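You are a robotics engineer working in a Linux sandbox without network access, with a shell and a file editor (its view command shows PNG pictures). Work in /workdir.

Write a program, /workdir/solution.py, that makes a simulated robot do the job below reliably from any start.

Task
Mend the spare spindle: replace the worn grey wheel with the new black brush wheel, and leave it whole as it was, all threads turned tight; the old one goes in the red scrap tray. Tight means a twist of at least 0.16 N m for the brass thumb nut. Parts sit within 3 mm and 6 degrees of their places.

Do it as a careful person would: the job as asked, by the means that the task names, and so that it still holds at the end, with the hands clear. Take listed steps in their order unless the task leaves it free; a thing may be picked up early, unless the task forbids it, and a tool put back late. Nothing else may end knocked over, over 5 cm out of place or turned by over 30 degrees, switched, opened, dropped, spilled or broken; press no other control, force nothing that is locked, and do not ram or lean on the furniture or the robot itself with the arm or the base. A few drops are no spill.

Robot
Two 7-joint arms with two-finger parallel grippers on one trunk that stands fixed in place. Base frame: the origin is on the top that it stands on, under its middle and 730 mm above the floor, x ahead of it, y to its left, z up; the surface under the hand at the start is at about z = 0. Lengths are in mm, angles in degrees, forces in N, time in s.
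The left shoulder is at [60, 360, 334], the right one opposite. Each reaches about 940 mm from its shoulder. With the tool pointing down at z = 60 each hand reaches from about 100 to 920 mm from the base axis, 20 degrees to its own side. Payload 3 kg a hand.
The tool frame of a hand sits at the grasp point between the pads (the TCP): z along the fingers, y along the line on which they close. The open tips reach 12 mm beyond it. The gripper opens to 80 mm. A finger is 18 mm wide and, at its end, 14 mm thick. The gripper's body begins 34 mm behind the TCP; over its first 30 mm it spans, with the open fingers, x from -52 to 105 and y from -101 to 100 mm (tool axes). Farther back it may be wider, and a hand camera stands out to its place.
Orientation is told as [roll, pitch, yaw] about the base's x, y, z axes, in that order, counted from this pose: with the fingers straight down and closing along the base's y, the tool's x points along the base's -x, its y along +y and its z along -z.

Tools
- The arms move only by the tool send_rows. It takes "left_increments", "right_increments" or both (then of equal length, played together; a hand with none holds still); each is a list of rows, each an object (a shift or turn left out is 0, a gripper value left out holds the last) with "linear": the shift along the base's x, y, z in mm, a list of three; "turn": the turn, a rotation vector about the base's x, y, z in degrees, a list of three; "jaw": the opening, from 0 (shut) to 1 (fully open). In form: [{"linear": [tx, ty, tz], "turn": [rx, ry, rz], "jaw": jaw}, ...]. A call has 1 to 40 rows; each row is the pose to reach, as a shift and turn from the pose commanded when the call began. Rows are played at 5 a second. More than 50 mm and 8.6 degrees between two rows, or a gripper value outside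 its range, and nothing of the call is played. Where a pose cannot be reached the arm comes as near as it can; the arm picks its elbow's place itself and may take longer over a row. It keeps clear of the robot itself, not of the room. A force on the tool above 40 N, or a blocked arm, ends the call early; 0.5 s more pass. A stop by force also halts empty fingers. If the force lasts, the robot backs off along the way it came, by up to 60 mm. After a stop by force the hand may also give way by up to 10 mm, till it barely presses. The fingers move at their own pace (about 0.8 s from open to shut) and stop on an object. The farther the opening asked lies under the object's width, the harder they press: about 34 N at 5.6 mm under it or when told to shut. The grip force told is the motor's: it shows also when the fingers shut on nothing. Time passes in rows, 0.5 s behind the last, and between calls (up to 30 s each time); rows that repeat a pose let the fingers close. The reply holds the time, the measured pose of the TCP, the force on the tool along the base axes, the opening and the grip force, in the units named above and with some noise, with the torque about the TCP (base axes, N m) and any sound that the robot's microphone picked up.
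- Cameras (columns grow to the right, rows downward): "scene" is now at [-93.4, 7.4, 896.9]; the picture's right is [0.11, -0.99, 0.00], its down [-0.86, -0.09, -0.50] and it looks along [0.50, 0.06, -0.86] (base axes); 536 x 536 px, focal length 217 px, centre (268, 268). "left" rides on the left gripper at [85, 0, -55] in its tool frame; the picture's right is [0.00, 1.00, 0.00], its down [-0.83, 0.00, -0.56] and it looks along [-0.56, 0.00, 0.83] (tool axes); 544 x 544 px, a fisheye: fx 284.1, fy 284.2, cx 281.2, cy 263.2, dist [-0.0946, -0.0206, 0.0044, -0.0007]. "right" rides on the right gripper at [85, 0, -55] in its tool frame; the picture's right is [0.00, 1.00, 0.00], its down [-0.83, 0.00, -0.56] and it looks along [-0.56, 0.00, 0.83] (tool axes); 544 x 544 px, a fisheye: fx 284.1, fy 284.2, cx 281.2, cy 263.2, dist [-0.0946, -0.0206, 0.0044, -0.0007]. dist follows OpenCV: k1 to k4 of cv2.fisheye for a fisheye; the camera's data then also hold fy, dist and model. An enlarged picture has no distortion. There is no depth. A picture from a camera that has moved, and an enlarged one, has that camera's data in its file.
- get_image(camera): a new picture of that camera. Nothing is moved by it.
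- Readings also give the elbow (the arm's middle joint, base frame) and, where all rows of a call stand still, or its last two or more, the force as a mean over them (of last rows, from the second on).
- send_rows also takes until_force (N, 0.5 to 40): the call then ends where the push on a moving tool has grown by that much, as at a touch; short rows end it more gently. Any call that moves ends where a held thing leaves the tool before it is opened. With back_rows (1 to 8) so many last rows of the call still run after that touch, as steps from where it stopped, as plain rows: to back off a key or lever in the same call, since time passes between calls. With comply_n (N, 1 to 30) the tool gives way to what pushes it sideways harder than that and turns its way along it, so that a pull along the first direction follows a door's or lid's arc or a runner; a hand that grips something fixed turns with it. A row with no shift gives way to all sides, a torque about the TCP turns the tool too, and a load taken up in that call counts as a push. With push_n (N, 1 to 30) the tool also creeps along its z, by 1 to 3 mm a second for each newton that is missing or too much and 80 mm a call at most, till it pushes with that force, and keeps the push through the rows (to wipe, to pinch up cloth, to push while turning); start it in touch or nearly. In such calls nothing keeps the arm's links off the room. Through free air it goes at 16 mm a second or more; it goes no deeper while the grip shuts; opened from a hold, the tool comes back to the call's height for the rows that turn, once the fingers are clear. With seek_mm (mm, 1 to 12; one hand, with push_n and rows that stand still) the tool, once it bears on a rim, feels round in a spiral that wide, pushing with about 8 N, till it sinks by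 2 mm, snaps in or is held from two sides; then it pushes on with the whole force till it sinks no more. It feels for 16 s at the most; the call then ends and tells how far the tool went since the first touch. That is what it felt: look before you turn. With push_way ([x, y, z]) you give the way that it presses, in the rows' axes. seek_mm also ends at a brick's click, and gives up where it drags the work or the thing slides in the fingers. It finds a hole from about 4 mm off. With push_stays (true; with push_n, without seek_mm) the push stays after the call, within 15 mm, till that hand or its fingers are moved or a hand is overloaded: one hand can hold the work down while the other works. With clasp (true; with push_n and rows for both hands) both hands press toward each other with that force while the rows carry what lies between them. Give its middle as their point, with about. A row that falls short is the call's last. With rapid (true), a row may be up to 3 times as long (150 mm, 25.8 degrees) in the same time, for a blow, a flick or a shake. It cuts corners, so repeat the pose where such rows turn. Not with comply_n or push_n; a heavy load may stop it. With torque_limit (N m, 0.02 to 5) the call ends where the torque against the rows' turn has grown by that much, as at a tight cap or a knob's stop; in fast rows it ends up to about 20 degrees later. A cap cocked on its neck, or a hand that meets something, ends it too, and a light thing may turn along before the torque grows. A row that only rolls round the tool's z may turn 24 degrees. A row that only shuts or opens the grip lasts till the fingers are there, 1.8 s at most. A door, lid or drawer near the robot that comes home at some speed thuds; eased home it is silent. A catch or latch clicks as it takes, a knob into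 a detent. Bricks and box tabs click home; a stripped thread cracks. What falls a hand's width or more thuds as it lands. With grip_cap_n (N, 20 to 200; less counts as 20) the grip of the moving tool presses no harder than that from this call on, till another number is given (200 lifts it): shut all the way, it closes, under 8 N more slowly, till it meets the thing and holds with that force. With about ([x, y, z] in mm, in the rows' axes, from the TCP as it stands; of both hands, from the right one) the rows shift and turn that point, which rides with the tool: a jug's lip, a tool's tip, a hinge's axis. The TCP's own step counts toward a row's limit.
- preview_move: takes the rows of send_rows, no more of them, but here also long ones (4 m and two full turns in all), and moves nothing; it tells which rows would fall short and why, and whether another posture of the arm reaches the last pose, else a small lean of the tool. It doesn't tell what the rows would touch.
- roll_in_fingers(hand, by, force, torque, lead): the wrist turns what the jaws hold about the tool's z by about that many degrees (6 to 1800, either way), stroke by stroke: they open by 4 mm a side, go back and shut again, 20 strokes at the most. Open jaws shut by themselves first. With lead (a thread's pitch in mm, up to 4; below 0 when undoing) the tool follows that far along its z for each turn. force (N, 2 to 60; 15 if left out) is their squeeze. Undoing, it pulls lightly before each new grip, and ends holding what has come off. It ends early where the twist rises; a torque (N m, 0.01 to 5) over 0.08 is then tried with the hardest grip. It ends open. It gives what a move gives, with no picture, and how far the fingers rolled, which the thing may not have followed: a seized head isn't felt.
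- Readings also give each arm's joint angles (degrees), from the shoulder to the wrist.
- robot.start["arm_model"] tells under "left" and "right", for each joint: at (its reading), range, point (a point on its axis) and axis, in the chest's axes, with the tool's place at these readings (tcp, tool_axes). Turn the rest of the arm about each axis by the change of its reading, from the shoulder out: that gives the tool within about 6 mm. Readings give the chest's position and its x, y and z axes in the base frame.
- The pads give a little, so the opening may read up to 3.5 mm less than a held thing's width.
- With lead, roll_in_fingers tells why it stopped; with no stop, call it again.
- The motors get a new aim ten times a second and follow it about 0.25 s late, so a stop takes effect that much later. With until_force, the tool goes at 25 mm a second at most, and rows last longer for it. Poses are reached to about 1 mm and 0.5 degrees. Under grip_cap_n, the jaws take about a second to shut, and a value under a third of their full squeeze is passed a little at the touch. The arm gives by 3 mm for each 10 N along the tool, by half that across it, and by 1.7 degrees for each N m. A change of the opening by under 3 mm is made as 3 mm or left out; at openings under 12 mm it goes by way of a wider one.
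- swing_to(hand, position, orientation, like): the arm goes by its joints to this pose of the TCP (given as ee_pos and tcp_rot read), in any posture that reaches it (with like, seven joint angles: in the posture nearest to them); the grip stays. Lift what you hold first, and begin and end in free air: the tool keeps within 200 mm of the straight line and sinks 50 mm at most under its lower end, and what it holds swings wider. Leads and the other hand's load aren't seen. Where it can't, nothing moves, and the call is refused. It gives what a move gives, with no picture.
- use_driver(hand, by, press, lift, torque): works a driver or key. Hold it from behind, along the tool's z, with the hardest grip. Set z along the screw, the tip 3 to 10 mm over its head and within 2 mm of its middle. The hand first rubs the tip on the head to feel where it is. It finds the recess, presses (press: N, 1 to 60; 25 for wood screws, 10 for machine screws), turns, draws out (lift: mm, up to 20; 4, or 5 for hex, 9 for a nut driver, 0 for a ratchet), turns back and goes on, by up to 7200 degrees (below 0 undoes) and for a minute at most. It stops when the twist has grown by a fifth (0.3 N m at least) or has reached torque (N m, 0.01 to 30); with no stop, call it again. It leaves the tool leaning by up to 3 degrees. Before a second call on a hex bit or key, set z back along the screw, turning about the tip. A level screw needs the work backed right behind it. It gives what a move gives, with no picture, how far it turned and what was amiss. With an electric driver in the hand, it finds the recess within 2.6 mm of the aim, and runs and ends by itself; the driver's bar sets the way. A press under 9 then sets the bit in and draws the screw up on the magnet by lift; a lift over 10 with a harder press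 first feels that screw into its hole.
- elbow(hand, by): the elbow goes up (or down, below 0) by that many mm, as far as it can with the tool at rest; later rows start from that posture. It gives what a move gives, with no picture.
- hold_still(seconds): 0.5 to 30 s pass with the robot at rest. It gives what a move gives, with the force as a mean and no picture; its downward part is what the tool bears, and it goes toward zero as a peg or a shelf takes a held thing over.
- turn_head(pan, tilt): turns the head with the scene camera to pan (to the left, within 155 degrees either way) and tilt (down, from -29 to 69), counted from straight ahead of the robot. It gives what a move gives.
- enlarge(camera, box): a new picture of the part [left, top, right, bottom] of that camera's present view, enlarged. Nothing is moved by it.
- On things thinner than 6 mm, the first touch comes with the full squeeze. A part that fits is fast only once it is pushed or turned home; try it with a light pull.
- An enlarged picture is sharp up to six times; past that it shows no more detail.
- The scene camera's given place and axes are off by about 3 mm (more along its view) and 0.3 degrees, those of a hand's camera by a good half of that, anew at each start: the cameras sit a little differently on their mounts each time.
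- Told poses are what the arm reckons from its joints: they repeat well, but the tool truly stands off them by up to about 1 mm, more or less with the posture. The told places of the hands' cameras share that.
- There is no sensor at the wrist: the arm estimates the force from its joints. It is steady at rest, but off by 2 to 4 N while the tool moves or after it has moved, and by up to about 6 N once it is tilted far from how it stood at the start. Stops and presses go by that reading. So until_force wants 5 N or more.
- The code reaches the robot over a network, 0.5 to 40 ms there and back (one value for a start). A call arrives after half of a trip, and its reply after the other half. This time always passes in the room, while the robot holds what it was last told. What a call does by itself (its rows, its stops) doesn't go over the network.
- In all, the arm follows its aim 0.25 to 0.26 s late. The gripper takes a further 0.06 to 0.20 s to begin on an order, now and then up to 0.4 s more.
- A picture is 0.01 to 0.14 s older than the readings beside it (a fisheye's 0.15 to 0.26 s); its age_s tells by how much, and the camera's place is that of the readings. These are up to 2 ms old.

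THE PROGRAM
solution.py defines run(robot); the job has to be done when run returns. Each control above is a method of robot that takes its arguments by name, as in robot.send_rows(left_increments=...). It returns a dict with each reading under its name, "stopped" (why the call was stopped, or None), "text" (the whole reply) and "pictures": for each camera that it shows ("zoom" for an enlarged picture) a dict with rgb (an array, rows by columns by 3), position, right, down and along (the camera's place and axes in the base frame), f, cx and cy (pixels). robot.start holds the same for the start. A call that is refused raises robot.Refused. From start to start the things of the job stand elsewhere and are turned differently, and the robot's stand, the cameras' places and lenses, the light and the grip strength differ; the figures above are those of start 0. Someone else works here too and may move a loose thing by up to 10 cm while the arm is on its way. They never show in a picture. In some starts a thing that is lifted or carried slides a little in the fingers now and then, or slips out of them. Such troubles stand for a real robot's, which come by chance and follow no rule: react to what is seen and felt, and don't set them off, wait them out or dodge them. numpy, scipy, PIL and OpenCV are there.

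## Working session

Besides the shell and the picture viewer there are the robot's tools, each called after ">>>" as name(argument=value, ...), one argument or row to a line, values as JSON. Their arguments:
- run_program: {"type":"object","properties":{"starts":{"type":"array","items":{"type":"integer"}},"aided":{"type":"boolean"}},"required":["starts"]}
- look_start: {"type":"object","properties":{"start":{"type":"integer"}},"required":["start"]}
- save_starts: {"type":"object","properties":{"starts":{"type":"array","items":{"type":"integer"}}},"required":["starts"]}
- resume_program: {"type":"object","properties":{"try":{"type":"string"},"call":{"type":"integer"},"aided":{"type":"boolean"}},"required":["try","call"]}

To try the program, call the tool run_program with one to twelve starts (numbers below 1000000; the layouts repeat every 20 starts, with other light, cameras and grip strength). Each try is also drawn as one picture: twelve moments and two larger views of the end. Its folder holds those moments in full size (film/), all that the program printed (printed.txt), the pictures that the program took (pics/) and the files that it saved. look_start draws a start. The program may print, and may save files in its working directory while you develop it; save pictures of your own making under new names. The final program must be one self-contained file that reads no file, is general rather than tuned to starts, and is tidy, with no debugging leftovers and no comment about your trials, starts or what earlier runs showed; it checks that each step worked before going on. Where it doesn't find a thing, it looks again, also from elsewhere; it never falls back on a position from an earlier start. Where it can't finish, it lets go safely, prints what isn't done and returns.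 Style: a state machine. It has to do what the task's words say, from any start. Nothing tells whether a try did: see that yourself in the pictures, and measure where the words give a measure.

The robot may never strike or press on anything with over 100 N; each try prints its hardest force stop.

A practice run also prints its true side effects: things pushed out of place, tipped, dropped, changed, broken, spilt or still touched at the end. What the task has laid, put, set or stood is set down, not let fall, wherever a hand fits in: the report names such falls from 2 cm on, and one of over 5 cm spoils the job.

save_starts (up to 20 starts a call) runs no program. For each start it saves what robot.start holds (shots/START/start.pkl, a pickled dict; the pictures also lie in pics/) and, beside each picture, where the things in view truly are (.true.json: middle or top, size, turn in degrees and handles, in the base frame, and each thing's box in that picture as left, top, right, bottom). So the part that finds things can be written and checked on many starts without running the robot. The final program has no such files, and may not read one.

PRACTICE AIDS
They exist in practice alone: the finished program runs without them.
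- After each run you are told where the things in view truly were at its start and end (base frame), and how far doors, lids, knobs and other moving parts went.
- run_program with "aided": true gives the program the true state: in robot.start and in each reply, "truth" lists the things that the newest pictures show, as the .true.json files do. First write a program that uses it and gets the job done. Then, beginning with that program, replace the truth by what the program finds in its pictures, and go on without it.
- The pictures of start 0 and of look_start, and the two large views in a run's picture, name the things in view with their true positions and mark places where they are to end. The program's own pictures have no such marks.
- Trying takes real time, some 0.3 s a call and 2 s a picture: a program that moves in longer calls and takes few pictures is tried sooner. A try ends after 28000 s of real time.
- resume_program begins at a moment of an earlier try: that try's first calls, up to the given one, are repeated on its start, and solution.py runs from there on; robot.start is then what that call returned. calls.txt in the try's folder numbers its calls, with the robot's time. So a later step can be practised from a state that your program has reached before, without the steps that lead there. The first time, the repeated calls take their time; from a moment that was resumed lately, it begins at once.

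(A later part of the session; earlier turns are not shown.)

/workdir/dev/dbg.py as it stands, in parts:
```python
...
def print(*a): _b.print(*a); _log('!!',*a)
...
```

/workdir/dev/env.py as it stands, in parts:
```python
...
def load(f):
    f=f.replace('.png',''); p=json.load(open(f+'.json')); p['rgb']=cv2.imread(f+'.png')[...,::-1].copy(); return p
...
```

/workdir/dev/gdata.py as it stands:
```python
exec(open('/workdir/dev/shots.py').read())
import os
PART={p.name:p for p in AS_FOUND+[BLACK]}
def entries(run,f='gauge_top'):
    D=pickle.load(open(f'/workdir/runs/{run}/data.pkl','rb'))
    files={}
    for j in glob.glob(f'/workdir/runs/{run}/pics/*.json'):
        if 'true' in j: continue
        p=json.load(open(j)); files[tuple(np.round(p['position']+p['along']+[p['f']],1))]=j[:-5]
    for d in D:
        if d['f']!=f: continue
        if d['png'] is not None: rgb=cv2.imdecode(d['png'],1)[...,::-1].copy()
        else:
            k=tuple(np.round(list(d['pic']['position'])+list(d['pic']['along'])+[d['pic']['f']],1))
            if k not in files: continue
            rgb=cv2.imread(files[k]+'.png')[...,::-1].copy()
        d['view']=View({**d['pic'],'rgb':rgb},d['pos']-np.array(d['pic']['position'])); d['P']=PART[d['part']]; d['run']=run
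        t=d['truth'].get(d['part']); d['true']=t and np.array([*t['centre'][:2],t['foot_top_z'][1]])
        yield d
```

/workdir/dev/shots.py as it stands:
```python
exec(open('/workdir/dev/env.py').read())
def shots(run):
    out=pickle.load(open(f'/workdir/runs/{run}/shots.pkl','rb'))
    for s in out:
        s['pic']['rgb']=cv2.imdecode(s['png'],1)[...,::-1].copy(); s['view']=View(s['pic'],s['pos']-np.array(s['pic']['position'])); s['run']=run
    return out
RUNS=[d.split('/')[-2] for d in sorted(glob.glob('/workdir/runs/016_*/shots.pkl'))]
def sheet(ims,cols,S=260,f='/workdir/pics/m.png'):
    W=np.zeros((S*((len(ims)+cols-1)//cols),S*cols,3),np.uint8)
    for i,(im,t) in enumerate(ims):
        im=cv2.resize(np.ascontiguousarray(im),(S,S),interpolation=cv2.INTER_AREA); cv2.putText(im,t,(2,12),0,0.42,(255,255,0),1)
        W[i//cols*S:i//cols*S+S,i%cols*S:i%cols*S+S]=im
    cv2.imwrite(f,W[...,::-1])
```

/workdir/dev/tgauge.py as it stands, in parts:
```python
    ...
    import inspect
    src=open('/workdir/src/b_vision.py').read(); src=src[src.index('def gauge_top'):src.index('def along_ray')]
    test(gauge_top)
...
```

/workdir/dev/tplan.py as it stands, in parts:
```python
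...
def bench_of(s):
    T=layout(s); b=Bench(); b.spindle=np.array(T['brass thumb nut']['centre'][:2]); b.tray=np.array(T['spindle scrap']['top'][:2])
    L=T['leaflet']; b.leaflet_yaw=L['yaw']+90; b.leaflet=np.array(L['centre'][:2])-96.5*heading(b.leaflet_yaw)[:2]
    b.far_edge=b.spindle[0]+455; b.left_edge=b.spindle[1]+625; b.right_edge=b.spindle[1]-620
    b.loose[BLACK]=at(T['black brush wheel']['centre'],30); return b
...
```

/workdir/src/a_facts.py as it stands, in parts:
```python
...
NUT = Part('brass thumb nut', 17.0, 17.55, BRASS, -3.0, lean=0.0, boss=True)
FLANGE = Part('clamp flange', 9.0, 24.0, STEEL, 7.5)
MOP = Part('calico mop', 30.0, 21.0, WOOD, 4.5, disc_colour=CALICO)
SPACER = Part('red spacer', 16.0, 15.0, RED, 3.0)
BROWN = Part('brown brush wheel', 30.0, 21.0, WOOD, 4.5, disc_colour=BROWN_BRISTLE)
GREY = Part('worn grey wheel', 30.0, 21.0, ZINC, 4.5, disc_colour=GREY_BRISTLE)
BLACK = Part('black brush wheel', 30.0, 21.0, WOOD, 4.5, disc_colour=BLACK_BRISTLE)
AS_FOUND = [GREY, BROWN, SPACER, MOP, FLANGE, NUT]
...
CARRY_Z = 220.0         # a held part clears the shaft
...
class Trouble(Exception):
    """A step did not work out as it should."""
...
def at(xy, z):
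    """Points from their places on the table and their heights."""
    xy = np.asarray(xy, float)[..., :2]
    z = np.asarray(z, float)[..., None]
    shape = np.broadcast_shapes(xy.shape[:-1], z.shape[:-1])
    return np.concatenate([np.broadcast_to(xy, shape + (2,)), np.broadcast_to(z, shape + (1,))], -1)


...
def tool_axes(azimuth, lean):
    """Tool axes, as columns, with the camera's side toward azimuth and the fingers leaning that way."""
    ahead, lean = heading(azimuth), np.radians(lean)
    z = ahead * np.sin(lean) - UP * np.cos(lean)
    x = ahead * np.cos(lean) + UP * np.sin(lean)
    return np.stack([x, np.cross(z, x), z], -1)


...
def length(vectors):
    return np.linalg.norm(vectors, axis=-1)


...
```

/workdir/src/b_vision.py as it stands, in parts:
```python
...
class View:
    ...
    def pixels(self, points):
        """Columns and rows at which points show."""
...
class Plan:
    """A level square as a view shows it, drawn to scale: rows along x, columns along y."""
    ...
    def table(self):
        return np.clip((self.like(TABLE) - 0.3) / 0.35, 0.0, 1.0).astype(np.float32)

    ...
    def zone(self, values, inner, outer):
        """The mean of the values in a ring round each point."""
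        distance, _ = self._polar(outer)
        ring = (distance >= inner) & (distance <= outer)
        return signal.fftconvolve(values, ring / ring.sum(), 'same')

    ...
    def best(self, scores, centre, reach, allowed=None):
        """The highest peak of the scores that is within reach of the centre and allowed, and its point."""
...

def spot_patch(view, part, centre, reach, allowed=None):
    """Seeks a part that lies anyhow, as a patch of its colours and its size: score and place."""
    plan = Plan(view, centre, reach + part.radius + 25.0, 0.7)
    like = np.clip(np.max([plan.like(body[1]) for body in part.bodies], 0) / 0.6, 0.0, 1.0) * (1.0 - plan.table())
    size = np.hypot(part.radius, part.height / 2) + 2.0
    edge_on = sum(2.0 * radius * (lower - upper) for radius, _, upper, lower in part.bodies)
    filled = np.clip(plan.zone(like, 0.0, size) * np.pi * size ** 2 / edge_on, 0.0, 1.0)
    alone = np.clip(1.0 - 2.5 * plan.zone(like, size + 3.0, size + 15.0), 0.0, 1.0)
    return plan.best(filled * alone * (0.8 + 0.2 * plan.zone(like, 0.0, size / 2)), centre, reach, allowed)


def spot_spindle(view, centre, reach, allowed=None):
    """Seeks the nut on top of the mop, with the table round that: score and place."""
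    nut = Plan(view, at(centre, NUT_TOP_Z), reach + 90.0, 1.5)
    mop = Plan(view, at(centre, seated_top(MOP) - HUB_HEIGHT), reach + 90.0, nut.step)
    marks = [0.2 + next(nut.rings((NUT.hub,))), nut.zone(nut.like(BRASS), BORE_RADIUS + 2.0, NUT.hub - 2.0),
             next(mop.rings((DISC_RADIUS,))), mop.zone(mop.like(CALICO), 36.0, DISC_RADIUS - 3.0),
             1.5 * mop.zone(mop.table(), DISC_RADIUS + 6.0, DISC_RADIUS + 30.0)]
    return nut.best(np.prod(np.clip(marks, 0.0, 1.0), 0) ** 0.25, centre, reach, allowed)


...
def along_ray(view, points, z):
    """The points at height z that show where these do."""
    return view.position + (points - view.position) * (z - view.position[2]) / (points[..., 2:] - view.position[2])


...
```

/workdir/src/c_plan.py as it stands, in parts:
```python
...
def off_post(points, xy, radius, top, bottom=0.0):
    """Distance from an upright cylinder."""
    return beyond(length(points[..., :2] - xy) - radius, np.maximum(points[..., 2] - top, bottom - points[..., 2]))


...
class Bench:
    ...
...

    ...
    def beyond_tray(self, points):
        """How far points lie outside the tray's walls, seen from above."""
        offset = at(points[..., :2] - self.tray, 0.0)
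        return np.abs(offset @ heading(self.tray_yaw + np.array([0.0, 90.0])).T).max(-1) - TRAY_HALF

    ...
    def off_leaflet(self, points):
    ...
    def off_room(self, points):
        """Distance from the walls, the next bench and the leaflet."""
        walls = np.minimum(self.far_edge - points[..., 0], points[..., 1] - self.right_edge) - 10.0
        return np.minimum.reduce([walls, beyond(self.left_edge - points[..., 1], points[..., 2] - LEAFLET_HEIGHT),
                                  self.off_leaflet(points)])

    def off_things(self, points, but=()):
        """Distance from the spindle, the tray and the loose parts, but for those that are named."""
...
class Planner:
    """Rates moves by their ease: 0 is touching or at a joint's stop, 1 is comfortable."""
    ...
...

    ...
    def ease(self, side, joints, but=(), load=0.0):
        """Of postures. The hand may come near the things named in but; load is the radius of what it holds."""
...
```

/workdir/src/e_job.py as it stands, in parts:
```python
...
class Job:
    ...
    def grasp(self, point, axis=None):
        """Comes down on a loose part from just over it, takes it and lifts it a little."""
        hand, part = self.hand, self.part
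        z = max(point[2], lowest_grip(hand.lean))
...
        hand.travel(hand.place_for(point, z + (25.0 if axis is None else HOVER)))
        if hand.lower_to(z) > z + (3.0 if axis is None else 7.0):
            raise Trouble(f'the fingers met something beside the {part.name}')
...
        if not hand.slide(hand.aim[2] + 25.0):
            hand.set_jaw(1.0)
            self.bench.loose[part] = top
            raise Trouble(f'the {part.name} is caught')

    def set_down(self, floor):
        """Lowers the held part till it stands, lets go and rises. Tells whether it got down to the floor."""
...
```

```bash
        hand.travel(hand.place_for(bench.tray, z + HOVER))
        if not self.set_down(TRAY_FLOOR):
            hand.firm = self.setbacks % 2 == 0
            raise Trouble('the worn wheel met something over the tray')
        bench.loose[GREY] = at(bench.tray, TRAY_FLOOR + GREY.height)
        bench.mark(GREY, fallen=False)
        self.see_loose(GREY)
        self.see_tray()
        self.scrapped = bench.in_tray(bench.loose[GREY], GREY)
        return self.choose

    def pick_up(self):
        """Takes a loose part: with the main hand as it is to be fitted, or else in any way, to stand it elsewhere."""
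        part, bench = self.part, self.bench
        top = bench.loose[part]
        z, stances = top[2] + part.grip, self.fitting_stances(part, top)
        if not stances or self.setbacks % 3 == 2:
            stances = self.planner.stances(self.hands, top, z, (0.0, LEAN / 2, LEAN), (part,))
        elif part is not GREY:
            stances[:15] = sorted(stances[:15], key=lambda stance: self.way_to_spindle(stance, part)[1] < 0.3)
        stance, hand = self.stand(stances, top[:2], z), self.hand
        if self.see_loose(part) > 25.0:
            return self.pick_up
        hand.way_out, top = stance.place, bench.loose[part]
        hand.travel(hand.place_for(top, top[2] + part.grip + HOVER))
        view, seen = self.gauge(part, top, 12.0, (-8.0, -4.0, 0.0, 4.0, 8.0))
        if seen is None:
            bench.mark(part, fallen=True)
            raise Trouble(f'the {part.name} is not under the hand')
        top = seen if abs(seen[2] - top[2]) > (2.5 if hand is self.main else 5.0) else along_ray(view, seen, top[2])
        self.grasp(top + part.grip * UP)
        hand.rise()
        return self.choose

    # ---- states that put the spindle together

    def over_shaft(self):
        """Sets the held part's bore just over the shaft's tip. Gives the way from the TCP to its top."""
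        hand, part = self.main, self.main.held
        azimuth, ease = self.way_to_spindle(hand.stance, part)
        goals = [(self.axis[part.lean], azimuth)] if ease > Planner.LEAST_EASE else []
        if self.carry_to(goals, seated_top(part) + part.grip) is None:
            self.stand_at_spindle(part.lean)
            if part is NUT:
                hand.roll(self.STROKE, turn=hand.ROW_TURN)
        usual = -hand.place_for(np.zeros(2), part.grip)
        _, top = self.gauge(part, hand.position + usual, 9.0, np.arange(-8.0, 5.0, 2.0))
        if top is None or length(top - hand.position - usual) > 4.5:
            hand.firm = False
            raise Trouble(f'the {part.name} has shifted in the fingers')
        offset = top - hand.position
        hand.travel(at(self.axis[part.lean], SHAFT_TIP_Z + part.height + 4.0) - offset)
        return offset

    def put_on(self):
        """Slides the held part down the shaft to its seat."""
        hand, part = self.main, self.main.held
        seat = seated_top(part) - self.over_shaft()[2]
        over = hand.aim
        for nudge in [np.zeros(3), *(1.5 * heading(np.arange(0.0, 360.0, 90.0)))]:
            if nudge.any():
                hand.travel(at(hand.aim, over[2]), over + nudge)
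            if hand.feel_to(over[2] - 12.0, 7.0, hand.TOUCH_STEP):
                break
        else:
            hand.firm = False
            raise Trouble(f'the {part.name} does not go over the shaft')
        if hand.slide(seat + 4.0):
            hand.feel_to(seat - 1.0, 6.0, hand.TOUCH_STEP)
        if hand.position[2] > seat + 11.0:
            hand.firm = False
            raise Trouble(f'the {part.name} sticks on the shaft')
        hand.set_jaw(1.0)
        self.bench.stack.append(part)
        hand.travel(at(hand.aim, max(hand.aim[2] + 15.0, SHAFT_TIP_Z)))
        _, top = self.gauge(part, at(self.axis[LEAN], seated_top(part)), 4.0, (0.0, 3.0, 6.0, 9.0), bore=False)
        if top is not None and top[2] > seated_top(part) + 5.0:
            self.bench.stack.pop()
            self.bench.loose[part] = top
            raise Trouble(f'the {part.name} is not down on its seat')
        hand.rise()
        return self.choose

    def start_nut(self):
        """Sets the nut on the shaft and turns it till a light pull no longer lifts it."""
        hand = self.main
        self.over_shaft()
        hand.feel_to(hand.aim[2] - 8.0, 5.0, 1.0)
        hand.roll(-self.STROKE, pivot=self.axis[NUT.lean], turn=12.0, push_n=5.0)
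        if hand.feel_to(hand.aim[2] + 5.0, 6.0, 1.0):
            hand.firm = self.setbacks % 2 == 0
            raise Trouble('the thread has not caught')
        hand.set_jaw(self.AJAR)
        self.bench.stack.append(NUT)
        return self.choose

    def tighten(self):
        """Runs the nut down, and twists it till the wrist has felt the twist twice over."""
        hand, fall = self.main, PITCH * self.STROKE / 360.0
        top = self.reach_for_nut()
        while top > NUT_TOP_Z + 1.0:
            share = min(1.0, (top - NUT_TOP_Z - 0.7) / fall)
            hand.roll(share * self.STROKE)
            self.turn_nut(-share * self.STROKE, -share * fall)
            top -= share * fall
            hand.set_jaw(self.AJAR)
        felt = 0
        for _ in range(8):
            reply = self.link.call('roll_in_fingers', hand=hand.side, by=180.0, force=40.0, torque=self.TWIST,
                                   lead=PITCH)
            hand.take_stock()
            felt = felt + 1 if 'twist' in (reply['stopped'] or '') else 0
            if felt == 2:
                self.tight = True
                hand.set_jaw(1.0)
                return self.choose
        raise Trouble('the nut has not come tight')

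    def inspect(self):
        """Checks that the nut is as low as it was, and that the worn wheel still lies in the tray."""
        bench = self.bench
        self.stand_at_spindle(NUT.lean)
        excess = self.gauge_nut() - NUT_TOP_Z
        if excess > 1.5:
            self.tight = False
            raise Trouble(f'the nut stands {excess:.1f} mm too high')
        self.stand_to_see(bench.loose[GREY])
        self.see_tray()
        self.scrapped, self.inspected = False, True
        self.see_loose(GREY)
        self.scrapped = bench.in_tray(bench.loose[GREY], GREY)
        return self.choose

    # ---- states for parts that have slipped out of the fingers

    def search(self):
        """Looks for a part that is not where it was known to be, till a view shows something like it."""
        part, at_spindle = self.part, length(self.hand.aim[:2] - self.bench.spindle) < 80.0
        self.bench.mark(part, fallen=True)
        self.link.call('hold_still', seconds=2.0)
        if at_spindle and self.seen_on_spindle(part):
            return self.choose
        for shot in self.search_views():
            if self.spot_flat(part, *shot, (0.0, PLATE_HEIGHT)) or self.spot_anyhow(part, *shot):
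                return self.choose
        if self.seen_on_spindle(part):
            return self.choose
        self.bench.false_leads.clear()
        raise (DeadEnd if self.setbacks else Trouble)(f'the {part.name} is not seen')

    def examine(self):
        """Makes out how a part lies."""
        part, bench = self.part, self.bench
        views = self.look_round(part)
        score, middle, axis = fit_pose(views, part, bench.loose[part])
        if score < 0.3:
            bench.false_leads.append((part, bench.loose.pop(part)))
            raise Trouble(f'that is not the {part.name}')
        bare = bench.off_things(middle, (part,)) > part.radius
        level = abs(axis[2]) > np.cos(np.radians(40.0 if bare else 6.0))
        top = middle + UP * part.hub_height / 2
        if level and bare:
            top = at(middle, part.height + TRAY_FLOOR * (bench.beyond_tray(middle) < 0.0))
        if level and part is NUT:
            axis = -UP if np.mean([shows_boss(view, top) for view in views]) > 0.35 else UP
        if part.reversible and axis[2] < 0.0:
            axis = -axis
        bench.loose[part], self.lie = top, (middle + axis * (9.0 if part.disc_colour else 0.0), axis)
        if part is GREY:
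            self.scrapped = level and bench.in_tray(top, part)
        if level and (axis[2] > 0.0 or (part is GREY and self.scrapped)):
            bench.mark(part, fallen=False)
            return self.choose
        if part.disc_colour and axis[2] < -0.35:
            raise (DeadEnd if self.setbacks else Trouble)(f'the {part.name} lies upside down')
        return self.tip if axis[2] < STEEP else self.fetch

    def tip(self):
        """Turns a part that stands on edge or lies upside down toward its top, by tilting the hand that holds it."""
        part, (point, axis) = self.part, self.lie
        stances = self.planner.tippings(part, point, axis)
        if not stances or self.setbacks % 3 == 2:
            return self.fetch
        stance, hand = self.stand(stances, point[:2], point[2]), self.hand
        hand.way_out = stance.place
        hand.travel(hand.place_for(point, point[2] + HOVER + part.radius))
        self.grasp(point, axis)
        over, end = hand.aim, sum(LEAN_RANGE) - stance.lean
        hand.travel((over, stance.azimuth, end))
        hand.lower_to(lowest_grip(end) + TRAY_FLOOR * (self.bench.beyond_tray(point) < 0.0))
        hand.set_jaw(1.0)
        self.bench.loose[part] = point
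        hand.travel(over + 20.0 * UP, (over + 20.0 * UP, stance.azimuth, stance.lean))
        hand.rise()
        return self.choose

    def fetch(self):
        """Takes a part across its axis as it lies, to stand it where there is room."""
        part, (point, axis) = self.part, self.lie
        stances = self.planner.stances(self.hands, point, point[2], (0.0, LEAN / 2, LEAN), (part,))

        def askew(stance):
            return abs(axis @ heading(stance.azimuth + 90.0))

        stances = [stance for stance in stances if askew(stance) < 0.45]
        stances.sort(key=lambda stance: 3.0 * askew(stance) - min(stance.ease, 0.8))
        self.hand.way_out = None
        stance, hand = self.stand(stances, point[:2], point[2]), self.hand
        hand.way_out = stance.place
        hand.travel(hand.place_for(point, point[2] + HOVER + part.radius))
        self.grasp(point, axis)
        hand.rise()
        return self.choose

    # ---- states for when things go wrong, and for the end

    def recover(self):
        """Gets the hand clear after a step that went wrong."""
        hand = self.hand
        if not hand.held:
            hand.set_jaw(1.0)
        if hand.aim[2] < CARRY_Z - 15.0:
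            at_shaft = length(hand.aim[:2] - self.bench.spindle) < 20.0
            hand.slide(CARRY_Z - 10.0 if at_shaft else hand.aim[2] + 15.0)
        hand.rise()
        return self.choose

    def finish(self):
        """Puts down what is held, takes the hands clear, and tells what is not done."""
        for step in (self.recover, self.park, lambda: self.set_down(0.0), self.rest_arms):
            try:
                if self.hand.held or step in (self.recover, self.rest_arms):
                    step()
            except Trouble as trouble:
                print(f'finish: {trouble}')
        undone = [f'the {part.name} is not on the spindle' for part in MENDED if part not in self.bench.stack]
        if not self.scrapped:
            undone.append('the worn wheel is not in the tray')
        if not self.tight:
            undone.append('the nut is not tight')
        print('Not done: ' + '; '.join(undone) if undone else 'The spindle is mended.')


def run(robot):
    Job(robot).run()
EOF
python3 - <<'EOF'
import re
p='/workdir/src/a_facts.py'; s=open(p).read()
s=s.replace('''class Trouble(Exception):
    """A step did not work out as it should."""
''','''class Trouble(Exception):
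    """A step did not work out as it should."""


class DeadEnd(Trouble):
    """A trouble that trying again will not cure."""
''')
s=s.replace('''DISC_RADIUS, BOSS_RADIUS''','''STEEP = 0.7                     # a part whose axis rises less than this will not fall flat by itself
DISC_RADIUS, BOSS_RADIUS''',1)
open(p,'w').write(s)
p='/workdir/src/c_plan.py'; s=open(p).read()
s=s.replace('''    mapped = property(lambda self: self.spindle is not None)
''','''    mapped = property(lambda self: self.spindle is not None)
    middle = property(lambda self: self.spindle + [60.0, 0.0])      # of the room that the hands have

    def mark(self, part, fallen):
        self.fallen = self.fallen | {part} if fallen else self.fallen - {part}
''')
s=s.replace('''    def ease(self, side, joints, but=(), load=0.0):''','''    def in_sight(self, eyes, points):
        """Whether neither the leaflet nor the foot of an arm stands between."""
        way = np.linspace(*np.broadcast_arrays(points, eyes), 30)
        feet = [off_post(way, arm.shoulder, 75.0, 400.0) for arm in self.arms.values()]
        return np.minimum.reduce([self.bench.off_leaflet(way), *feet]).min(0) > 0.0

    def sight(self, places, azimuths, lean, point):
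        """The ways from a point to the camera of a hand at CARRY_Z; zero where that has no free view of it."""
        tool = tool_axes(azimuths, lean)
        eyes = at(places, CARRY_Z) + tool @ self.EYE
        ways = (eyes - point) / length(eyes - point)[..., None]
        along, down = (-(ways * (tool @ axis)).sum(-1) for axis in self.EYE_AXES)
        line = np.linspace(*np.broadcast_arrays(point + 30.0 * ways, eyes), 20)
        free = (along > 0.75) & (down < 0.2) & self.in_sight(eyes, point) & (self.bench.off_spindle(line).min(0) > 10.0)
        return ways * free[..., None]

    def ease(self, side, joints, but=(), load=0.0):''')
s=s.replace('''    ARM_BASE = [(100.0, 0.0, 140.0), (82.0, 0.0, 460.0), (125.0, 240.0, 440.0)]
''','''    ARM_BASE = [(100.0, 0.0, 140.0), (82.0, 0.0, 460.0), (125.0, 240.0, 440.0)]
    EYE = np.array([85.0, 0.0, -55.0])                      # a hand's camera in the tool frame
    EYE_AXES = np.array([[-0.56, 0.0, 0.83], [-0.83, 0.0, -0.56]])      # along, and down toward the fingers
''')
s=s.replace('''    def free_places(self, part):''','''    def lookouts(self, stance, part, point, eyes):
        """Places and azimuths that show a point, first those from which it looks least as it does from these eyes."""
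        ticks = np.linspace(-150.0, 150.0, 5)
        x, y, turn = (a.ravel() for a in np.meshgrid(ticks, ticks, np.linspace(-120.0, 120.0, 5)))
        places, azimuths = point[:2] + np.stack([x, y], 1), stance.azimuth + turn
        ways = self.sight(places, azimuths, stance.lean, point)
        good = ways.any(1) & (self.carries(stance, part, places, azimuths, CARRY_Z) > self.FAIR_EASE)
        alike = np.max([ways @ (eye - point) / length(eye - point) for eye in eyes], 0)
        return [(places[i], azimuths[i]) for i in np.argsort(alike + np.abs(turn) / 3000.0) if good[i]]

    def free_places(self, part):''')
open(p,'w').write(s)
p='/workdir/src/d_hand.py'; s=open(p).read()
s=s.replace('''    def take(self, part, firm=True):
        """Shuts the fingers on a part: on its hub, or if not firm, anyhow."""
        self.firm = firm
        self.set_jaw(0.0)
        if not self.grips(part):
            raise Trouble(f'the fingers missed the {part.name}')
        self.held = part
''','''    def shut_on(self, part, axis=None):
        """Shuts the fingers on the hub of a part that lies flat, or anyhow on one that lies with this axis."""
        self.firm, self.cant = axis is None, self.tool.T @ (UP if axis is None else axis)
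        self.set_jaw(0.0)
        if not self.grips(part):
            raise Trouble(f'the fingers missed the {part.name}')

    def held_axis(self, azimuth):
        """Where the held part's axis points at this azimuth."""
        return tool_axes(azimuth, self.lean) @ self.cant
''')
s=s.replace('''        self.azimuth = self.lean = 0.0
''','''        self.cant = -UP                 # its axis in the tool frame
        self.azimuth = self.lean = 0.0
''')
open(p,'w').write(s)
p='/workdir/src/e_job.py'; s=open(p).read()
s=s.replace('''        hand.take(part, axis)
        top = self.bench.loose.pop(part)
''','''        hand.shut_on(part, axis)
        hand.held, top = part, self.bench.loose.pop(part)
''').replace("self.bench.fallen.add(part)","self.bench.mark(part, fallen=True)").replace("        self.hand.way_out = None\n","")
open(p,'w').write(s)
p='/workdir/dev/dbg.py'; s=open(p).read()
s=s.replace("inspect search recover finish'","inspect search examine tip fetch recover finish'")
s=s.replace("_wrap_seen('spot_part')","_wrap_seen('spot_part'); _wrap_seen('spot_patch')")
s=s.replace("_st=spot_tray","""_fp=fit_pose
def _png(v): return dict(png=cv2.imencode('.png',v.picture['rgb'][...,::-1])[1],pic={a:b for a,b in v.picture.items() if a!='rgb'},pos=v.position)
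def fit_pose(views,part,guess):
    out=_fp(views,part,guess); t=_T.get(part.name)
    _log('!! fit_pose #%d %s %.2f'%(_N[0],part.name,out[0]),out[1],'tilt %.0f bearing %.0f'%(np.degrees(np.arccos(out[2][2])),bearing(out[2])),'boss',part is NUT and [round(shows_boss(v,at(out[1],17.)),2) for v in views],'true',t and (t['centre'],t['tilt']))
    _DATA.append(dict(f='fit_pose',views=[_png(v) for v in views],part=part.name,guess=guess,out=out,truth=dict(_T),call=_N[0])); return out
_st=spot_tray""")
s=s.replace("    if _T and self.part is not None and not self.hand.held:","    if _T and self.part is not None and not self.hand.held and self.now!='finish':")
open(p,'w').write(s)
EOF
dev/build.sh dbg; awk 'length>120' solution.py | head -5 | cut -c1-80
```

```text
1829 solution.py
        ex=[l for l in r['text'].split('\n') if not l.startswith(('left_','right
        _log('  #%d %.0fs %s %s'%(_N[0],r['clock'],name[:4],side[0]),opt or '','
        _log('    %s #%d %s %.2f'%(name,_N[0],part.name,out[0]),out[1],'err',tr 
        _DATA.append(dict(png=cv2.imencode('.png',view.picture['rgb'][...,::-1])
def _png(v): return dict(png=cv2.imencode('.png',v.picture['rgb'][...,::-1])[1],
```

```bash
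cd /workdir && python3 - <<'EOF'
p='/workdir/src/e_job.py'; s=open(p).read()
s=s.replace('''            raise Trouble(f'the {part.name} is caught')
''','''            raise Trouble(f'the {part.name} is caught')
        self.bench.mark(part, fallen=not hand.firm)
''')
open(p,'w').write(s)
EOF
cat > dev/tpatch.py <<'EOF'
exec(open('/workdir/dev/gdata.py').read())
exec(open('/workdir/dev/tplan.py').read().split("def bench_of")[1].split("def d(")[0].join(['def bench_of','']))
from collections import defaultdict
res=defaultdict(list)
for run in RUNS:
    s0=int(run.split('start')[1]); b=bench_of(s0); P=Planner(pickle.load(open(f'/workdir/shots/{s0%20}/start.pkl','rb')),b); b.stack=[GREY]
    for s in shots(run):
        if s['kind'] not in('tile','hand') or s.get('half')==60: continue
        T=s['truth']; v=s['view']
        for part in ([PART[s['part']]] if s['part'] else [NUT,FLANGE,SPACER,MOP,BROWN,BLACK]):
            t=T.get(part.name)
            if not t: continue
            c=np.array(t['centre']); centre=at(s['centre'],part.radius/2); reach=400. if s['kind']=='tile' else 150.
            others=[np.array(x['centre']) for n,x in T.items() if n in PART and n!=part.name]
            def ok(pts,far):
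                d=length(pts[:,:2]-c[:2])
                return np.all([b.off_room(at(pts,10.))>-10,length(pts[:,:2]-b.spindle)>45,P.in_sight(v.position,pts),(d>part.radius+25) if far else (d<part.radius+5)]+[length(pts[:,:2]-o[:2])>25 for o in others],0)
            px=v.pixels(c); vis=(px>30).all() and (px<v.rgb.shape[0]-30).all() and length(c[:2]-centre[:2])<reach-20 and length(c[:2]-b.spindle)>45
            try:
                f=spot_patch(v,part,centre,reach,lambda p:ok(p,True))
                tr=spot_patch(v,part,centre,reach,lambda p:ok(p,False)) if vis else None
            except Trouble: continue
            res[part.name,s['kind']].append((tr and tr[0],t['tilt'],f[0],run,f[1]))
for k,r in sorted(res.items()):
    print(k,'true',' '.join('%.2f%s'%(a,'' if t<5 else '(%d)'%t) for a,t,*_ in sorted([x for x in r if x[0] is not None])[:9]))
    print('      false',' '.join('%.2f[%s %d,%d]'%(x[2],x[3][-2:],*x[4][:2]) for x in sorted(r,key=lambda x:-x[2])[:6]),'n',len(r))
EOF
time python3 dev/tpatch.py
```

```text
('black brush wheel', 'tile') true 0.92 0.94 0.94 0.97 0.97 0.97 0.97 0.97 0.97
      false 0.86[28 352,56] 0.86[36 236,290] 0.84[29 39,-5] 0.84[29 40,-3] 0.80[25 43,-2] 0.79[25 359,119] n 30
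('brass thumb nut', 'hand') true 0.00 0.00(180) 0.29 0.30(180) 0.45(11) 0.68(11) 0.79(60) 0.80(60) 0.82(180)
      false 0.43[36 212,59] 0.36[26 314,-181] 0.35[33 380,-37] 0.34[36 206,-86] 0.33[28 343,61] 0.32[21 305,107] n 18
('brass thumb nut', 'tile') true 0.00(90) 0.00(180) 0.00(180) 0.06 0.18 0.70(11) 0.71(11) 0.76(60) 0.77(60)
      false 0.79[36 53,279] 0.77[22 62,271] 0.72[29 370,81] 0.72[29 370,81] 0.69[36 16,-281] 0.69[28 52,280] n 30
('brown brush wheel', 'hand') true 0.00 0.00(18) 0.00(18) 0.00(22) 0.00(169) 0.00(169) 0.18 0.56(28) 0.57(28)
      false 0.82[25 293,250] 0.79[25 291,250] 0.75[36 215,49] 0.74[24 407,164] 0.71[29 179,-150] 0.69[29 177,-149] n 16
('brown brush wheel', 'tile') true 0.28 0.28 0.29(169) 0.34(18) 0.34(18) 0.35(22) 0.69(28) 0.69(28) 0.69(22)
      false 0.75[26 54,-281] 0.70[22 23,-264] 0.69[25 286,243] 0.69[29 181,-145] 0.69[29 184,-152] 0.68[36 225,74] n 27
('calico mop', 'hand') true 0.22(20) 0.43(20) 0.53(42) 0.58(42) 0.73(180) 0.78(177) 0.78(180) 0.82(16) 0.83(180)
      false 0.83[33 497,-44] 0.83[33 350,83] 0.79[26 277,-173] 0.76[26 278,-176] 0.70[22 332,34] 0.62[22 284,-17] n 18
('calico mop', 'tile') true 0.45(20) 0.47(20) 0.63(180) 0.76(177) 0.78(180) 0.78(180) 0.79(42) 0.80(16) 0.80(16)
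      false 0.90[36 238,292] 0.72[22 289,-28] 0.69[22 293,-30] 0.66[35 366,585] 0.66[26 463,-494] 0.64[33 368,70] n 27
('clamp flange', 'hand') true 0.00(21) 0.00(21) 0.05(180) 0.05(180) 0.34(180) 0.35(180) 0.56(180) 0.58(180) 0.82(180)
      false 0.80[36 201,59] 0.75[29 229,-161] 0.74[29 235,-155] 0.74[36 202,53] 0.70[25 367,158] 0.67[21 166,-162] n 20
('clamp flange', 'tile') true 0.08(180) 0.26(180) 0.34(180) 0.53(180) 0.60(21) 0.60(21) 0.63(180) 0.65(180) 0.72
      false 0.81[22 302,299] 0.76[29 389,42] 0.74[28 310,318] 0.73[29 389,42] 0.71[25 357,174] 0.71[25 355,174] n 30
('red spacer', 'hand') true 0.00(42) 0.16(42) 0.29(90) 0.35(90) 0.49(164) 0.53(164) 0.79(180) 0.79(180) 0.80
      false 0.45[29 301,87] 0.44[26 172,-201] 0.44[36 335,-30] 0.43[25 316,81] 0.43[25 325,70] 0.41[29 368,29] n 17
('red spacer', 'tile') true 0.00(42) 0.00(42) 0.36(164) 0.37(90) 0.38(164) 0.70 0.80(180) 0.86(180) 0.87(180)
      false 0.71[22 381,209] 0.59[33 339,75] 0.57[29 272,-65] 0.57[33 321,-129] 0.56[33 339,74] 0.55[26 331,-198] n 27
real	2m17.837s
user	2m7.242s
sys	0m10.683s
```

```bash
cd /workdir && python3 - <<'EOF'
p='/workdir/src/c_plan.py'; s=open(p).read()
a=s.index("    def in_sight(self, eyes, points):"); b=s.index("    def ease(self, side, joints")
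s=s[:a]+'''    def sight_gap(self, eyes, points, but=()):
        """By how much the lines from the eyes to these points miss the known things."""
        eyes, points = np.broadcast_arrays(eyes, points)
        way = points + np.multiply.outer(np.linspace(0.0, 0.8, 24) ** 2, eyes - points)
        feet = [off_post(way, arm.shoulder, 95.0, 400.0) for arm in self.arms.values()]
        feet.append(off_post(way, np.zeros(2), 65.0, 150.0))
        return np.minimum.reduce([self.bench.off_leaflet(way), self.bench.off_things(way, but), *feet]).min(0)

    def sight(self, places, azimuths, lean, point, part):
        """The ways from a part to the camera of a hand at CARRY_Z; zero where that has no free view of it."""
        tool = tool_axes(azimuths, lean)
        eyes = at(places, CARRY_Z) + tool @ self.EYE
        ways = (eyes - point) / length(eyes - point)[..., None]
        along, down = (-(ways * (tool @ axis)).sum(-1) for axis in self.EYE_AXES)
        free = self.sight_gap(eyes, point + 35.0 * ways, (part, 'tray')) > 5.0
        return ways * (free & (along > 0.75) & (down < 0.2))[..., None]

'''+s[b:]
s=s.replace("ways = self.sight(places, azimuths, stance.lean, point)","ways = self.sight(places, azimuths, stance.lean, point, part)")
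open(p,'w').write(s)
p='/workdir/src/b_vision.py'; s=open(p).read()
a=s.index("def spot_patch("); b=s.index("def spot_spindle(")
s=s[:a]+'''def spot_patch(view, part, centre, reach, vacant):
    """Seeks a part that lies anyhow, as a patch of its colours and size where the table should be vacant."""
    plan = Plan(view, centre, reach + part.radius + 25.0, 1.2)
    clear = vacant(along_ray(view, plan.points[1::3, 1::3], 0.0)).astype(np.float32)
    strange = cv2.resize(clear, plan.seen.shape) * plan.seen * (1.0 - plan.table())
    like = strange * np.clip(np.max([plan.like(body[1]) for body in part.bodies], 0) / 0.4, 0.25, 1.0)
    size = np.hypot(part.radius, part.height / 2) + 2.0
    edge_on = sum(2.0 * radius * (lower - upper) for radius, _, upper, lower in part.bodies)
    filled = np.clip(plan.zone(like, 0.0, size) * np.pi * size ** 2 / edge_on, 0.0, 1.0)
    alone = np.clip(1.0 - 2.5 * plan.zone(strange, size + 3.0, size + 15.0), 0.0, 1.0)
    return plan.best(filled * alone * (0.8 + 0.2 * plan.zone(like, 0.0, size / 2)), centre, reach)


'''+s[b:]
open(p,'w').write(s)
EOF
cat > dev/tpatch.py <<'EOF'
exec(open('/workdir/dev/gdata.py').read())
exec(open('/workdir/dev/tplan.py').read().split("def bench_of")[1].split("def d(")[0].join(['def bench_of','']))
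from collections import defaultdict
res=defaultdict(list); ims=[]
for run in RUNS[int(sys.argv[1])::2]:
    s0=int(run.split('start')[1]); b=bench_of(s0); P=Planner(pickle.load(open(f'/workdir/shots/{s0%20}/start.pkl','rb')),b)
    for s in shots(run):
        if s['kind'] not in('tile','hand') or s.get('half')==60: continue
        T=s['truth']; v=s['view']
        b.stack=[p for p in AS_FOUND if p.name in T and length(np.array(T[p.name]['centre'][:2])-b.spindle)<4]
        b.loose={p:at(T[p.name]['centre'],T[p.name]['foot_top_z'][1]) for p in PART.values() if p.name in T and p not in b.stack}
        b.tray=np.array(T['spindle scrap']['top'][:2]) if 'spindle scrap' in T else b.tray
        for part in ([PART[s['part']]] if s['part'] else [NUT,FLANGE,SPACER,MOP,BROWN]):
            t=T.get(part.name)
            if not t or part in b.stack: continue
            c=np.array(t['centre']); centre=at(s['centre'],part.radius/2); reach=400. if s['kind']=='tile' else 150.
            px=v.pixels(c); vis=(px>30).all() and (px<v.rgb.shape[0]-30).all() and length(c[:2]-centre[:2])<reach-20 and length(c[:2]-b.spindle)>45
            if not vis: continue
            def vac(pts): return (b.off_room(pts)>-5)&(b.beyond_tray(pts)>4)&(P.sight_gap(v.position,pts,(part,))>4)
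            t0=time.time()
            try: sc,p=spot_patch(v,part,centre,reach,vac)
            except Trouble: continue
            ok=length(p[:2]-c[:2])<part.radius+8
            print(run[-2:],s['kind'],part.name,'tilt',t['tilt'],'r %.0f'%length(c[:2]-b.spindle),'%.2f'%sc,'OK' if ok else 'WRONG %s true %s'%(p.round(),c),'%.1fs'%(time.time()-t0))
EOF
(python3 dev/tpatch.py 0 > /tmp/p0.txt & python3 dev/tpatch.py 1 > /tmp/p1.txt; wait); cat /tmp/p0.txt /tmp/p1.txt | wc -l;  cat /tmp/p0.txt /tmp/p1.txt | awk '/WRONG/ || / 0\.[0-5][0-9] OK/' | sort -k3,3 -k2,2; tail -3 /tmp/p0.txt
```

```text
172
21 hand brass thumb nut tilt 180 r 211 0.03 WRONG [523. 266.   9.] true [452. 134.   9.] 0.2s
21 hand brass thumb nut tilt 180 r 211 0.04 WRONG [405.  -0.   9.] true [452. 134.   9.] 0.2s
35 hand brass thumb nut tilt 11 r 102 0.07 OK 0.2s
35 hand brass thumb nut tilt 11 r 102 0.57 OK 0.2s
36 hand brass thumb nut tilt 0 r 103 0.08 WRONG [289. -82.   9.] true [269.  14.   9.] 0.2s
36 hand brass thumb nut tilt 0 r 103 0.11 OK 0.2s
21 tile brass thumb nut tilt 180 r 211 0.08 WRONG [332. 423.   9.] true [452. 134.   9.] 1.2s
21 tile brass thumb nut tilt 180 r 211 0.11 WRONG [ 584. -386.    9.] true [452. 134.   9.] 1.3s
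25 tile brass thumb nut tilt 90 r 493 0.18 WRONG [230. 406.   9.] true [682. 213.  18.] 1.1s
28 tile brass thumb nut tilt 60 r 239 0.41 WRONG [382. 103.   9.] true [467.  11.  17.] 0.9s
28 tile brass thumb nut tilt 60 r 239 0.42 WRONG [382. 104.   9.] true [467.  11.  17.] 1.0s
35 tile brass thumb nut tilt 11 r 102 0.51 OK 1.0s
35 tile brass thumb nut tilt 11 r 102 0.51 OK 1.0s
36 tile brass thumb nut tilt 0 r 103 0.13 WRONG [ 414. -460.    9.] true [269.  14.   9.] 1.1s
36 tile brass thumb nut tilt 0 r 103 0.13 WRONG [372. 576.   9.] true [269.  14.   9.] 1.0s
25 hand calico mop tilt 180 r 155 0.30 OK 0.3s
25 hand calico mop tilt 180 r 155 0.42 OK 0.3s
25 tile calico mop tilt 180 r 155 0.35 OK 1.3s
25 tile calico mop tilt 180 r 155 0.38 WRONG [ 215. -387.   24.] true [330. 127.  15.] 1.3s
26 hand clamp flange tilt 180 r 130 0.10 WRONG [ 352. -205.   12.] true [ 333. -109.    5.] 0.2s
26 hand clamp flange tilt 180 r 130 0.48 OK 0.2s
28 hand clamp flange tilt 180 r 202 0.38 WRONG [437.  75.  12.] true [403.  67.   5.] 0.2s
28 hand clamp flange tilt 180 r 202 0.39 WRONG [438.  75.  12.] true [403.  67.   5.] 0.2s
29 hand clamp flange tilt 180 r 118 0.16 WRONG [144. -95.  12.] true [ 293. -113.    5.] 0.2s
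29 hand clamp flange tilt 180 r 118 0.33 WRONG [ 275. -262.   12.] true [ 293. -113.    5.] 0.2s
33 hand clamp flange tilt 21 r 90 0.12 WRONG [232.  77.  12.] true [341. -25.  13.] 0.2s
33 hand clamp flange tilt 21 r 90 0.32 WRONG [ 468. -104.   12.] true [341. -25.  13.] 0.2s
28 tile clamp flange tilt 180 r 202 0.35 WRONG [433.  79.  12.] true [403.  67.   5.] 1.0s
28 tile clamp flange tilt 180 r 202 0.81 WRONG [ 220. -395.   12.] true [403.  67.   5.] 0.9s
29 tile clamp flange tilt 180 r 118 0.87 WRONG [ 217. -395.   12.] true [ 293. -113.    5.] 1.1s
33 tile clamp flange tilt 21 r 90 0.30 WRONG [223. 404.  12.] true [341. -25.  13.] 1.1s
33 tile clamp flange tilt 21 r 90 0.39 WRONG [ 216. -395.   12.] true [341. -25.  13.] 1.0s
26 hand red spacer tilt 90 r 95 0.01 WRONG [310. -38.   8.] true [ 298. -124.   15.] 0.2s
26 hand red spacer tilt 90 r 95 0.02 WRONG [202.  -9.   8.] true [ 298. -124.   15.] 0.2s
29 hand red spacer tilt 42 r 67 0.02 WRONG [396. -12.   8.] true [331.  54.  74.] 0.2s
29 hand red spacer tilt 42 r 67 0.03 WRONG [211. -36.   8.] true [331.  54.  74.] 0.2s
36 hand red spacer tilt 164 r 68 0.03 WRONG [ 128. -105.    8.] true [214.  17.  41.] 0.2s
36 hand red spacer tilt 164 r 68 0.05 WRONG [ 168. -126.    8.] true [214.  17.  41.] 0.2s
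26 tile red spacer tilt 90 r 95 0.06 WRONG [  17. -269.    8.] true [ 298. -124.   15.] 1.1s
29 tile red spacer tilt 42 r 67 0.14 WRONG [ 222. -398.    8.] true [331.  54.  74.] 1.1s
29 tile red spacer tilt 42 r 67 0.31 WRONG [222. 396.   8.] true [331.  54.  74.] 1.0s
36 tile red spacer tilt 164 r 68 0.13 WRONG [ 414. -460.    8.] true [214.  17.  41.] 1.0s
36 tile red spacer tilt 164 r 68 0.13 WRONG [370. 577.   8.] true [214.  17.  41.] 1.0s
36 hand red spacer tilt 164 r 68 0.03 WRONG [ 128. -105.    8.] true [214.  17.  41.] 0.2s
36 hand brown brush wheel tilt 25 r 157 0.98 OK 0.3s
36 hand brown brush wheel tilt 25 r 157 0.99 OK 0.3s
```

```bash
cd /workdir && cat > /tmp/v.py <<'EOF'
exec(open('/workdir/dev/gdata.py').read())
ims=[]
for run,name in (('21','brass thumb nut'),('36','brass thumb nut'),('35','brass thumb nut'),('26','red spacer'),('29','clamp flange'),('26','clamp flange'),('33','clamp flange'),('28','clamp flange'),('25','calico mop')):
    for s in shots('016_start'+run):
        if s['kind']=='hand' and s['half']==160 and s['part']==name:
            im=s['pic']['rgb'].copy(); px=s['view'].pixels(np.array(s['truth'][name]['centre'])); cv2.circle(im,tuple(int(x) for x in px),45,(255,0,255),1); ims.append((im,run+name)); break
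sheet(ims,3,340)
EOF
python3 /tmp/v.py
```

```text
(no output)
```

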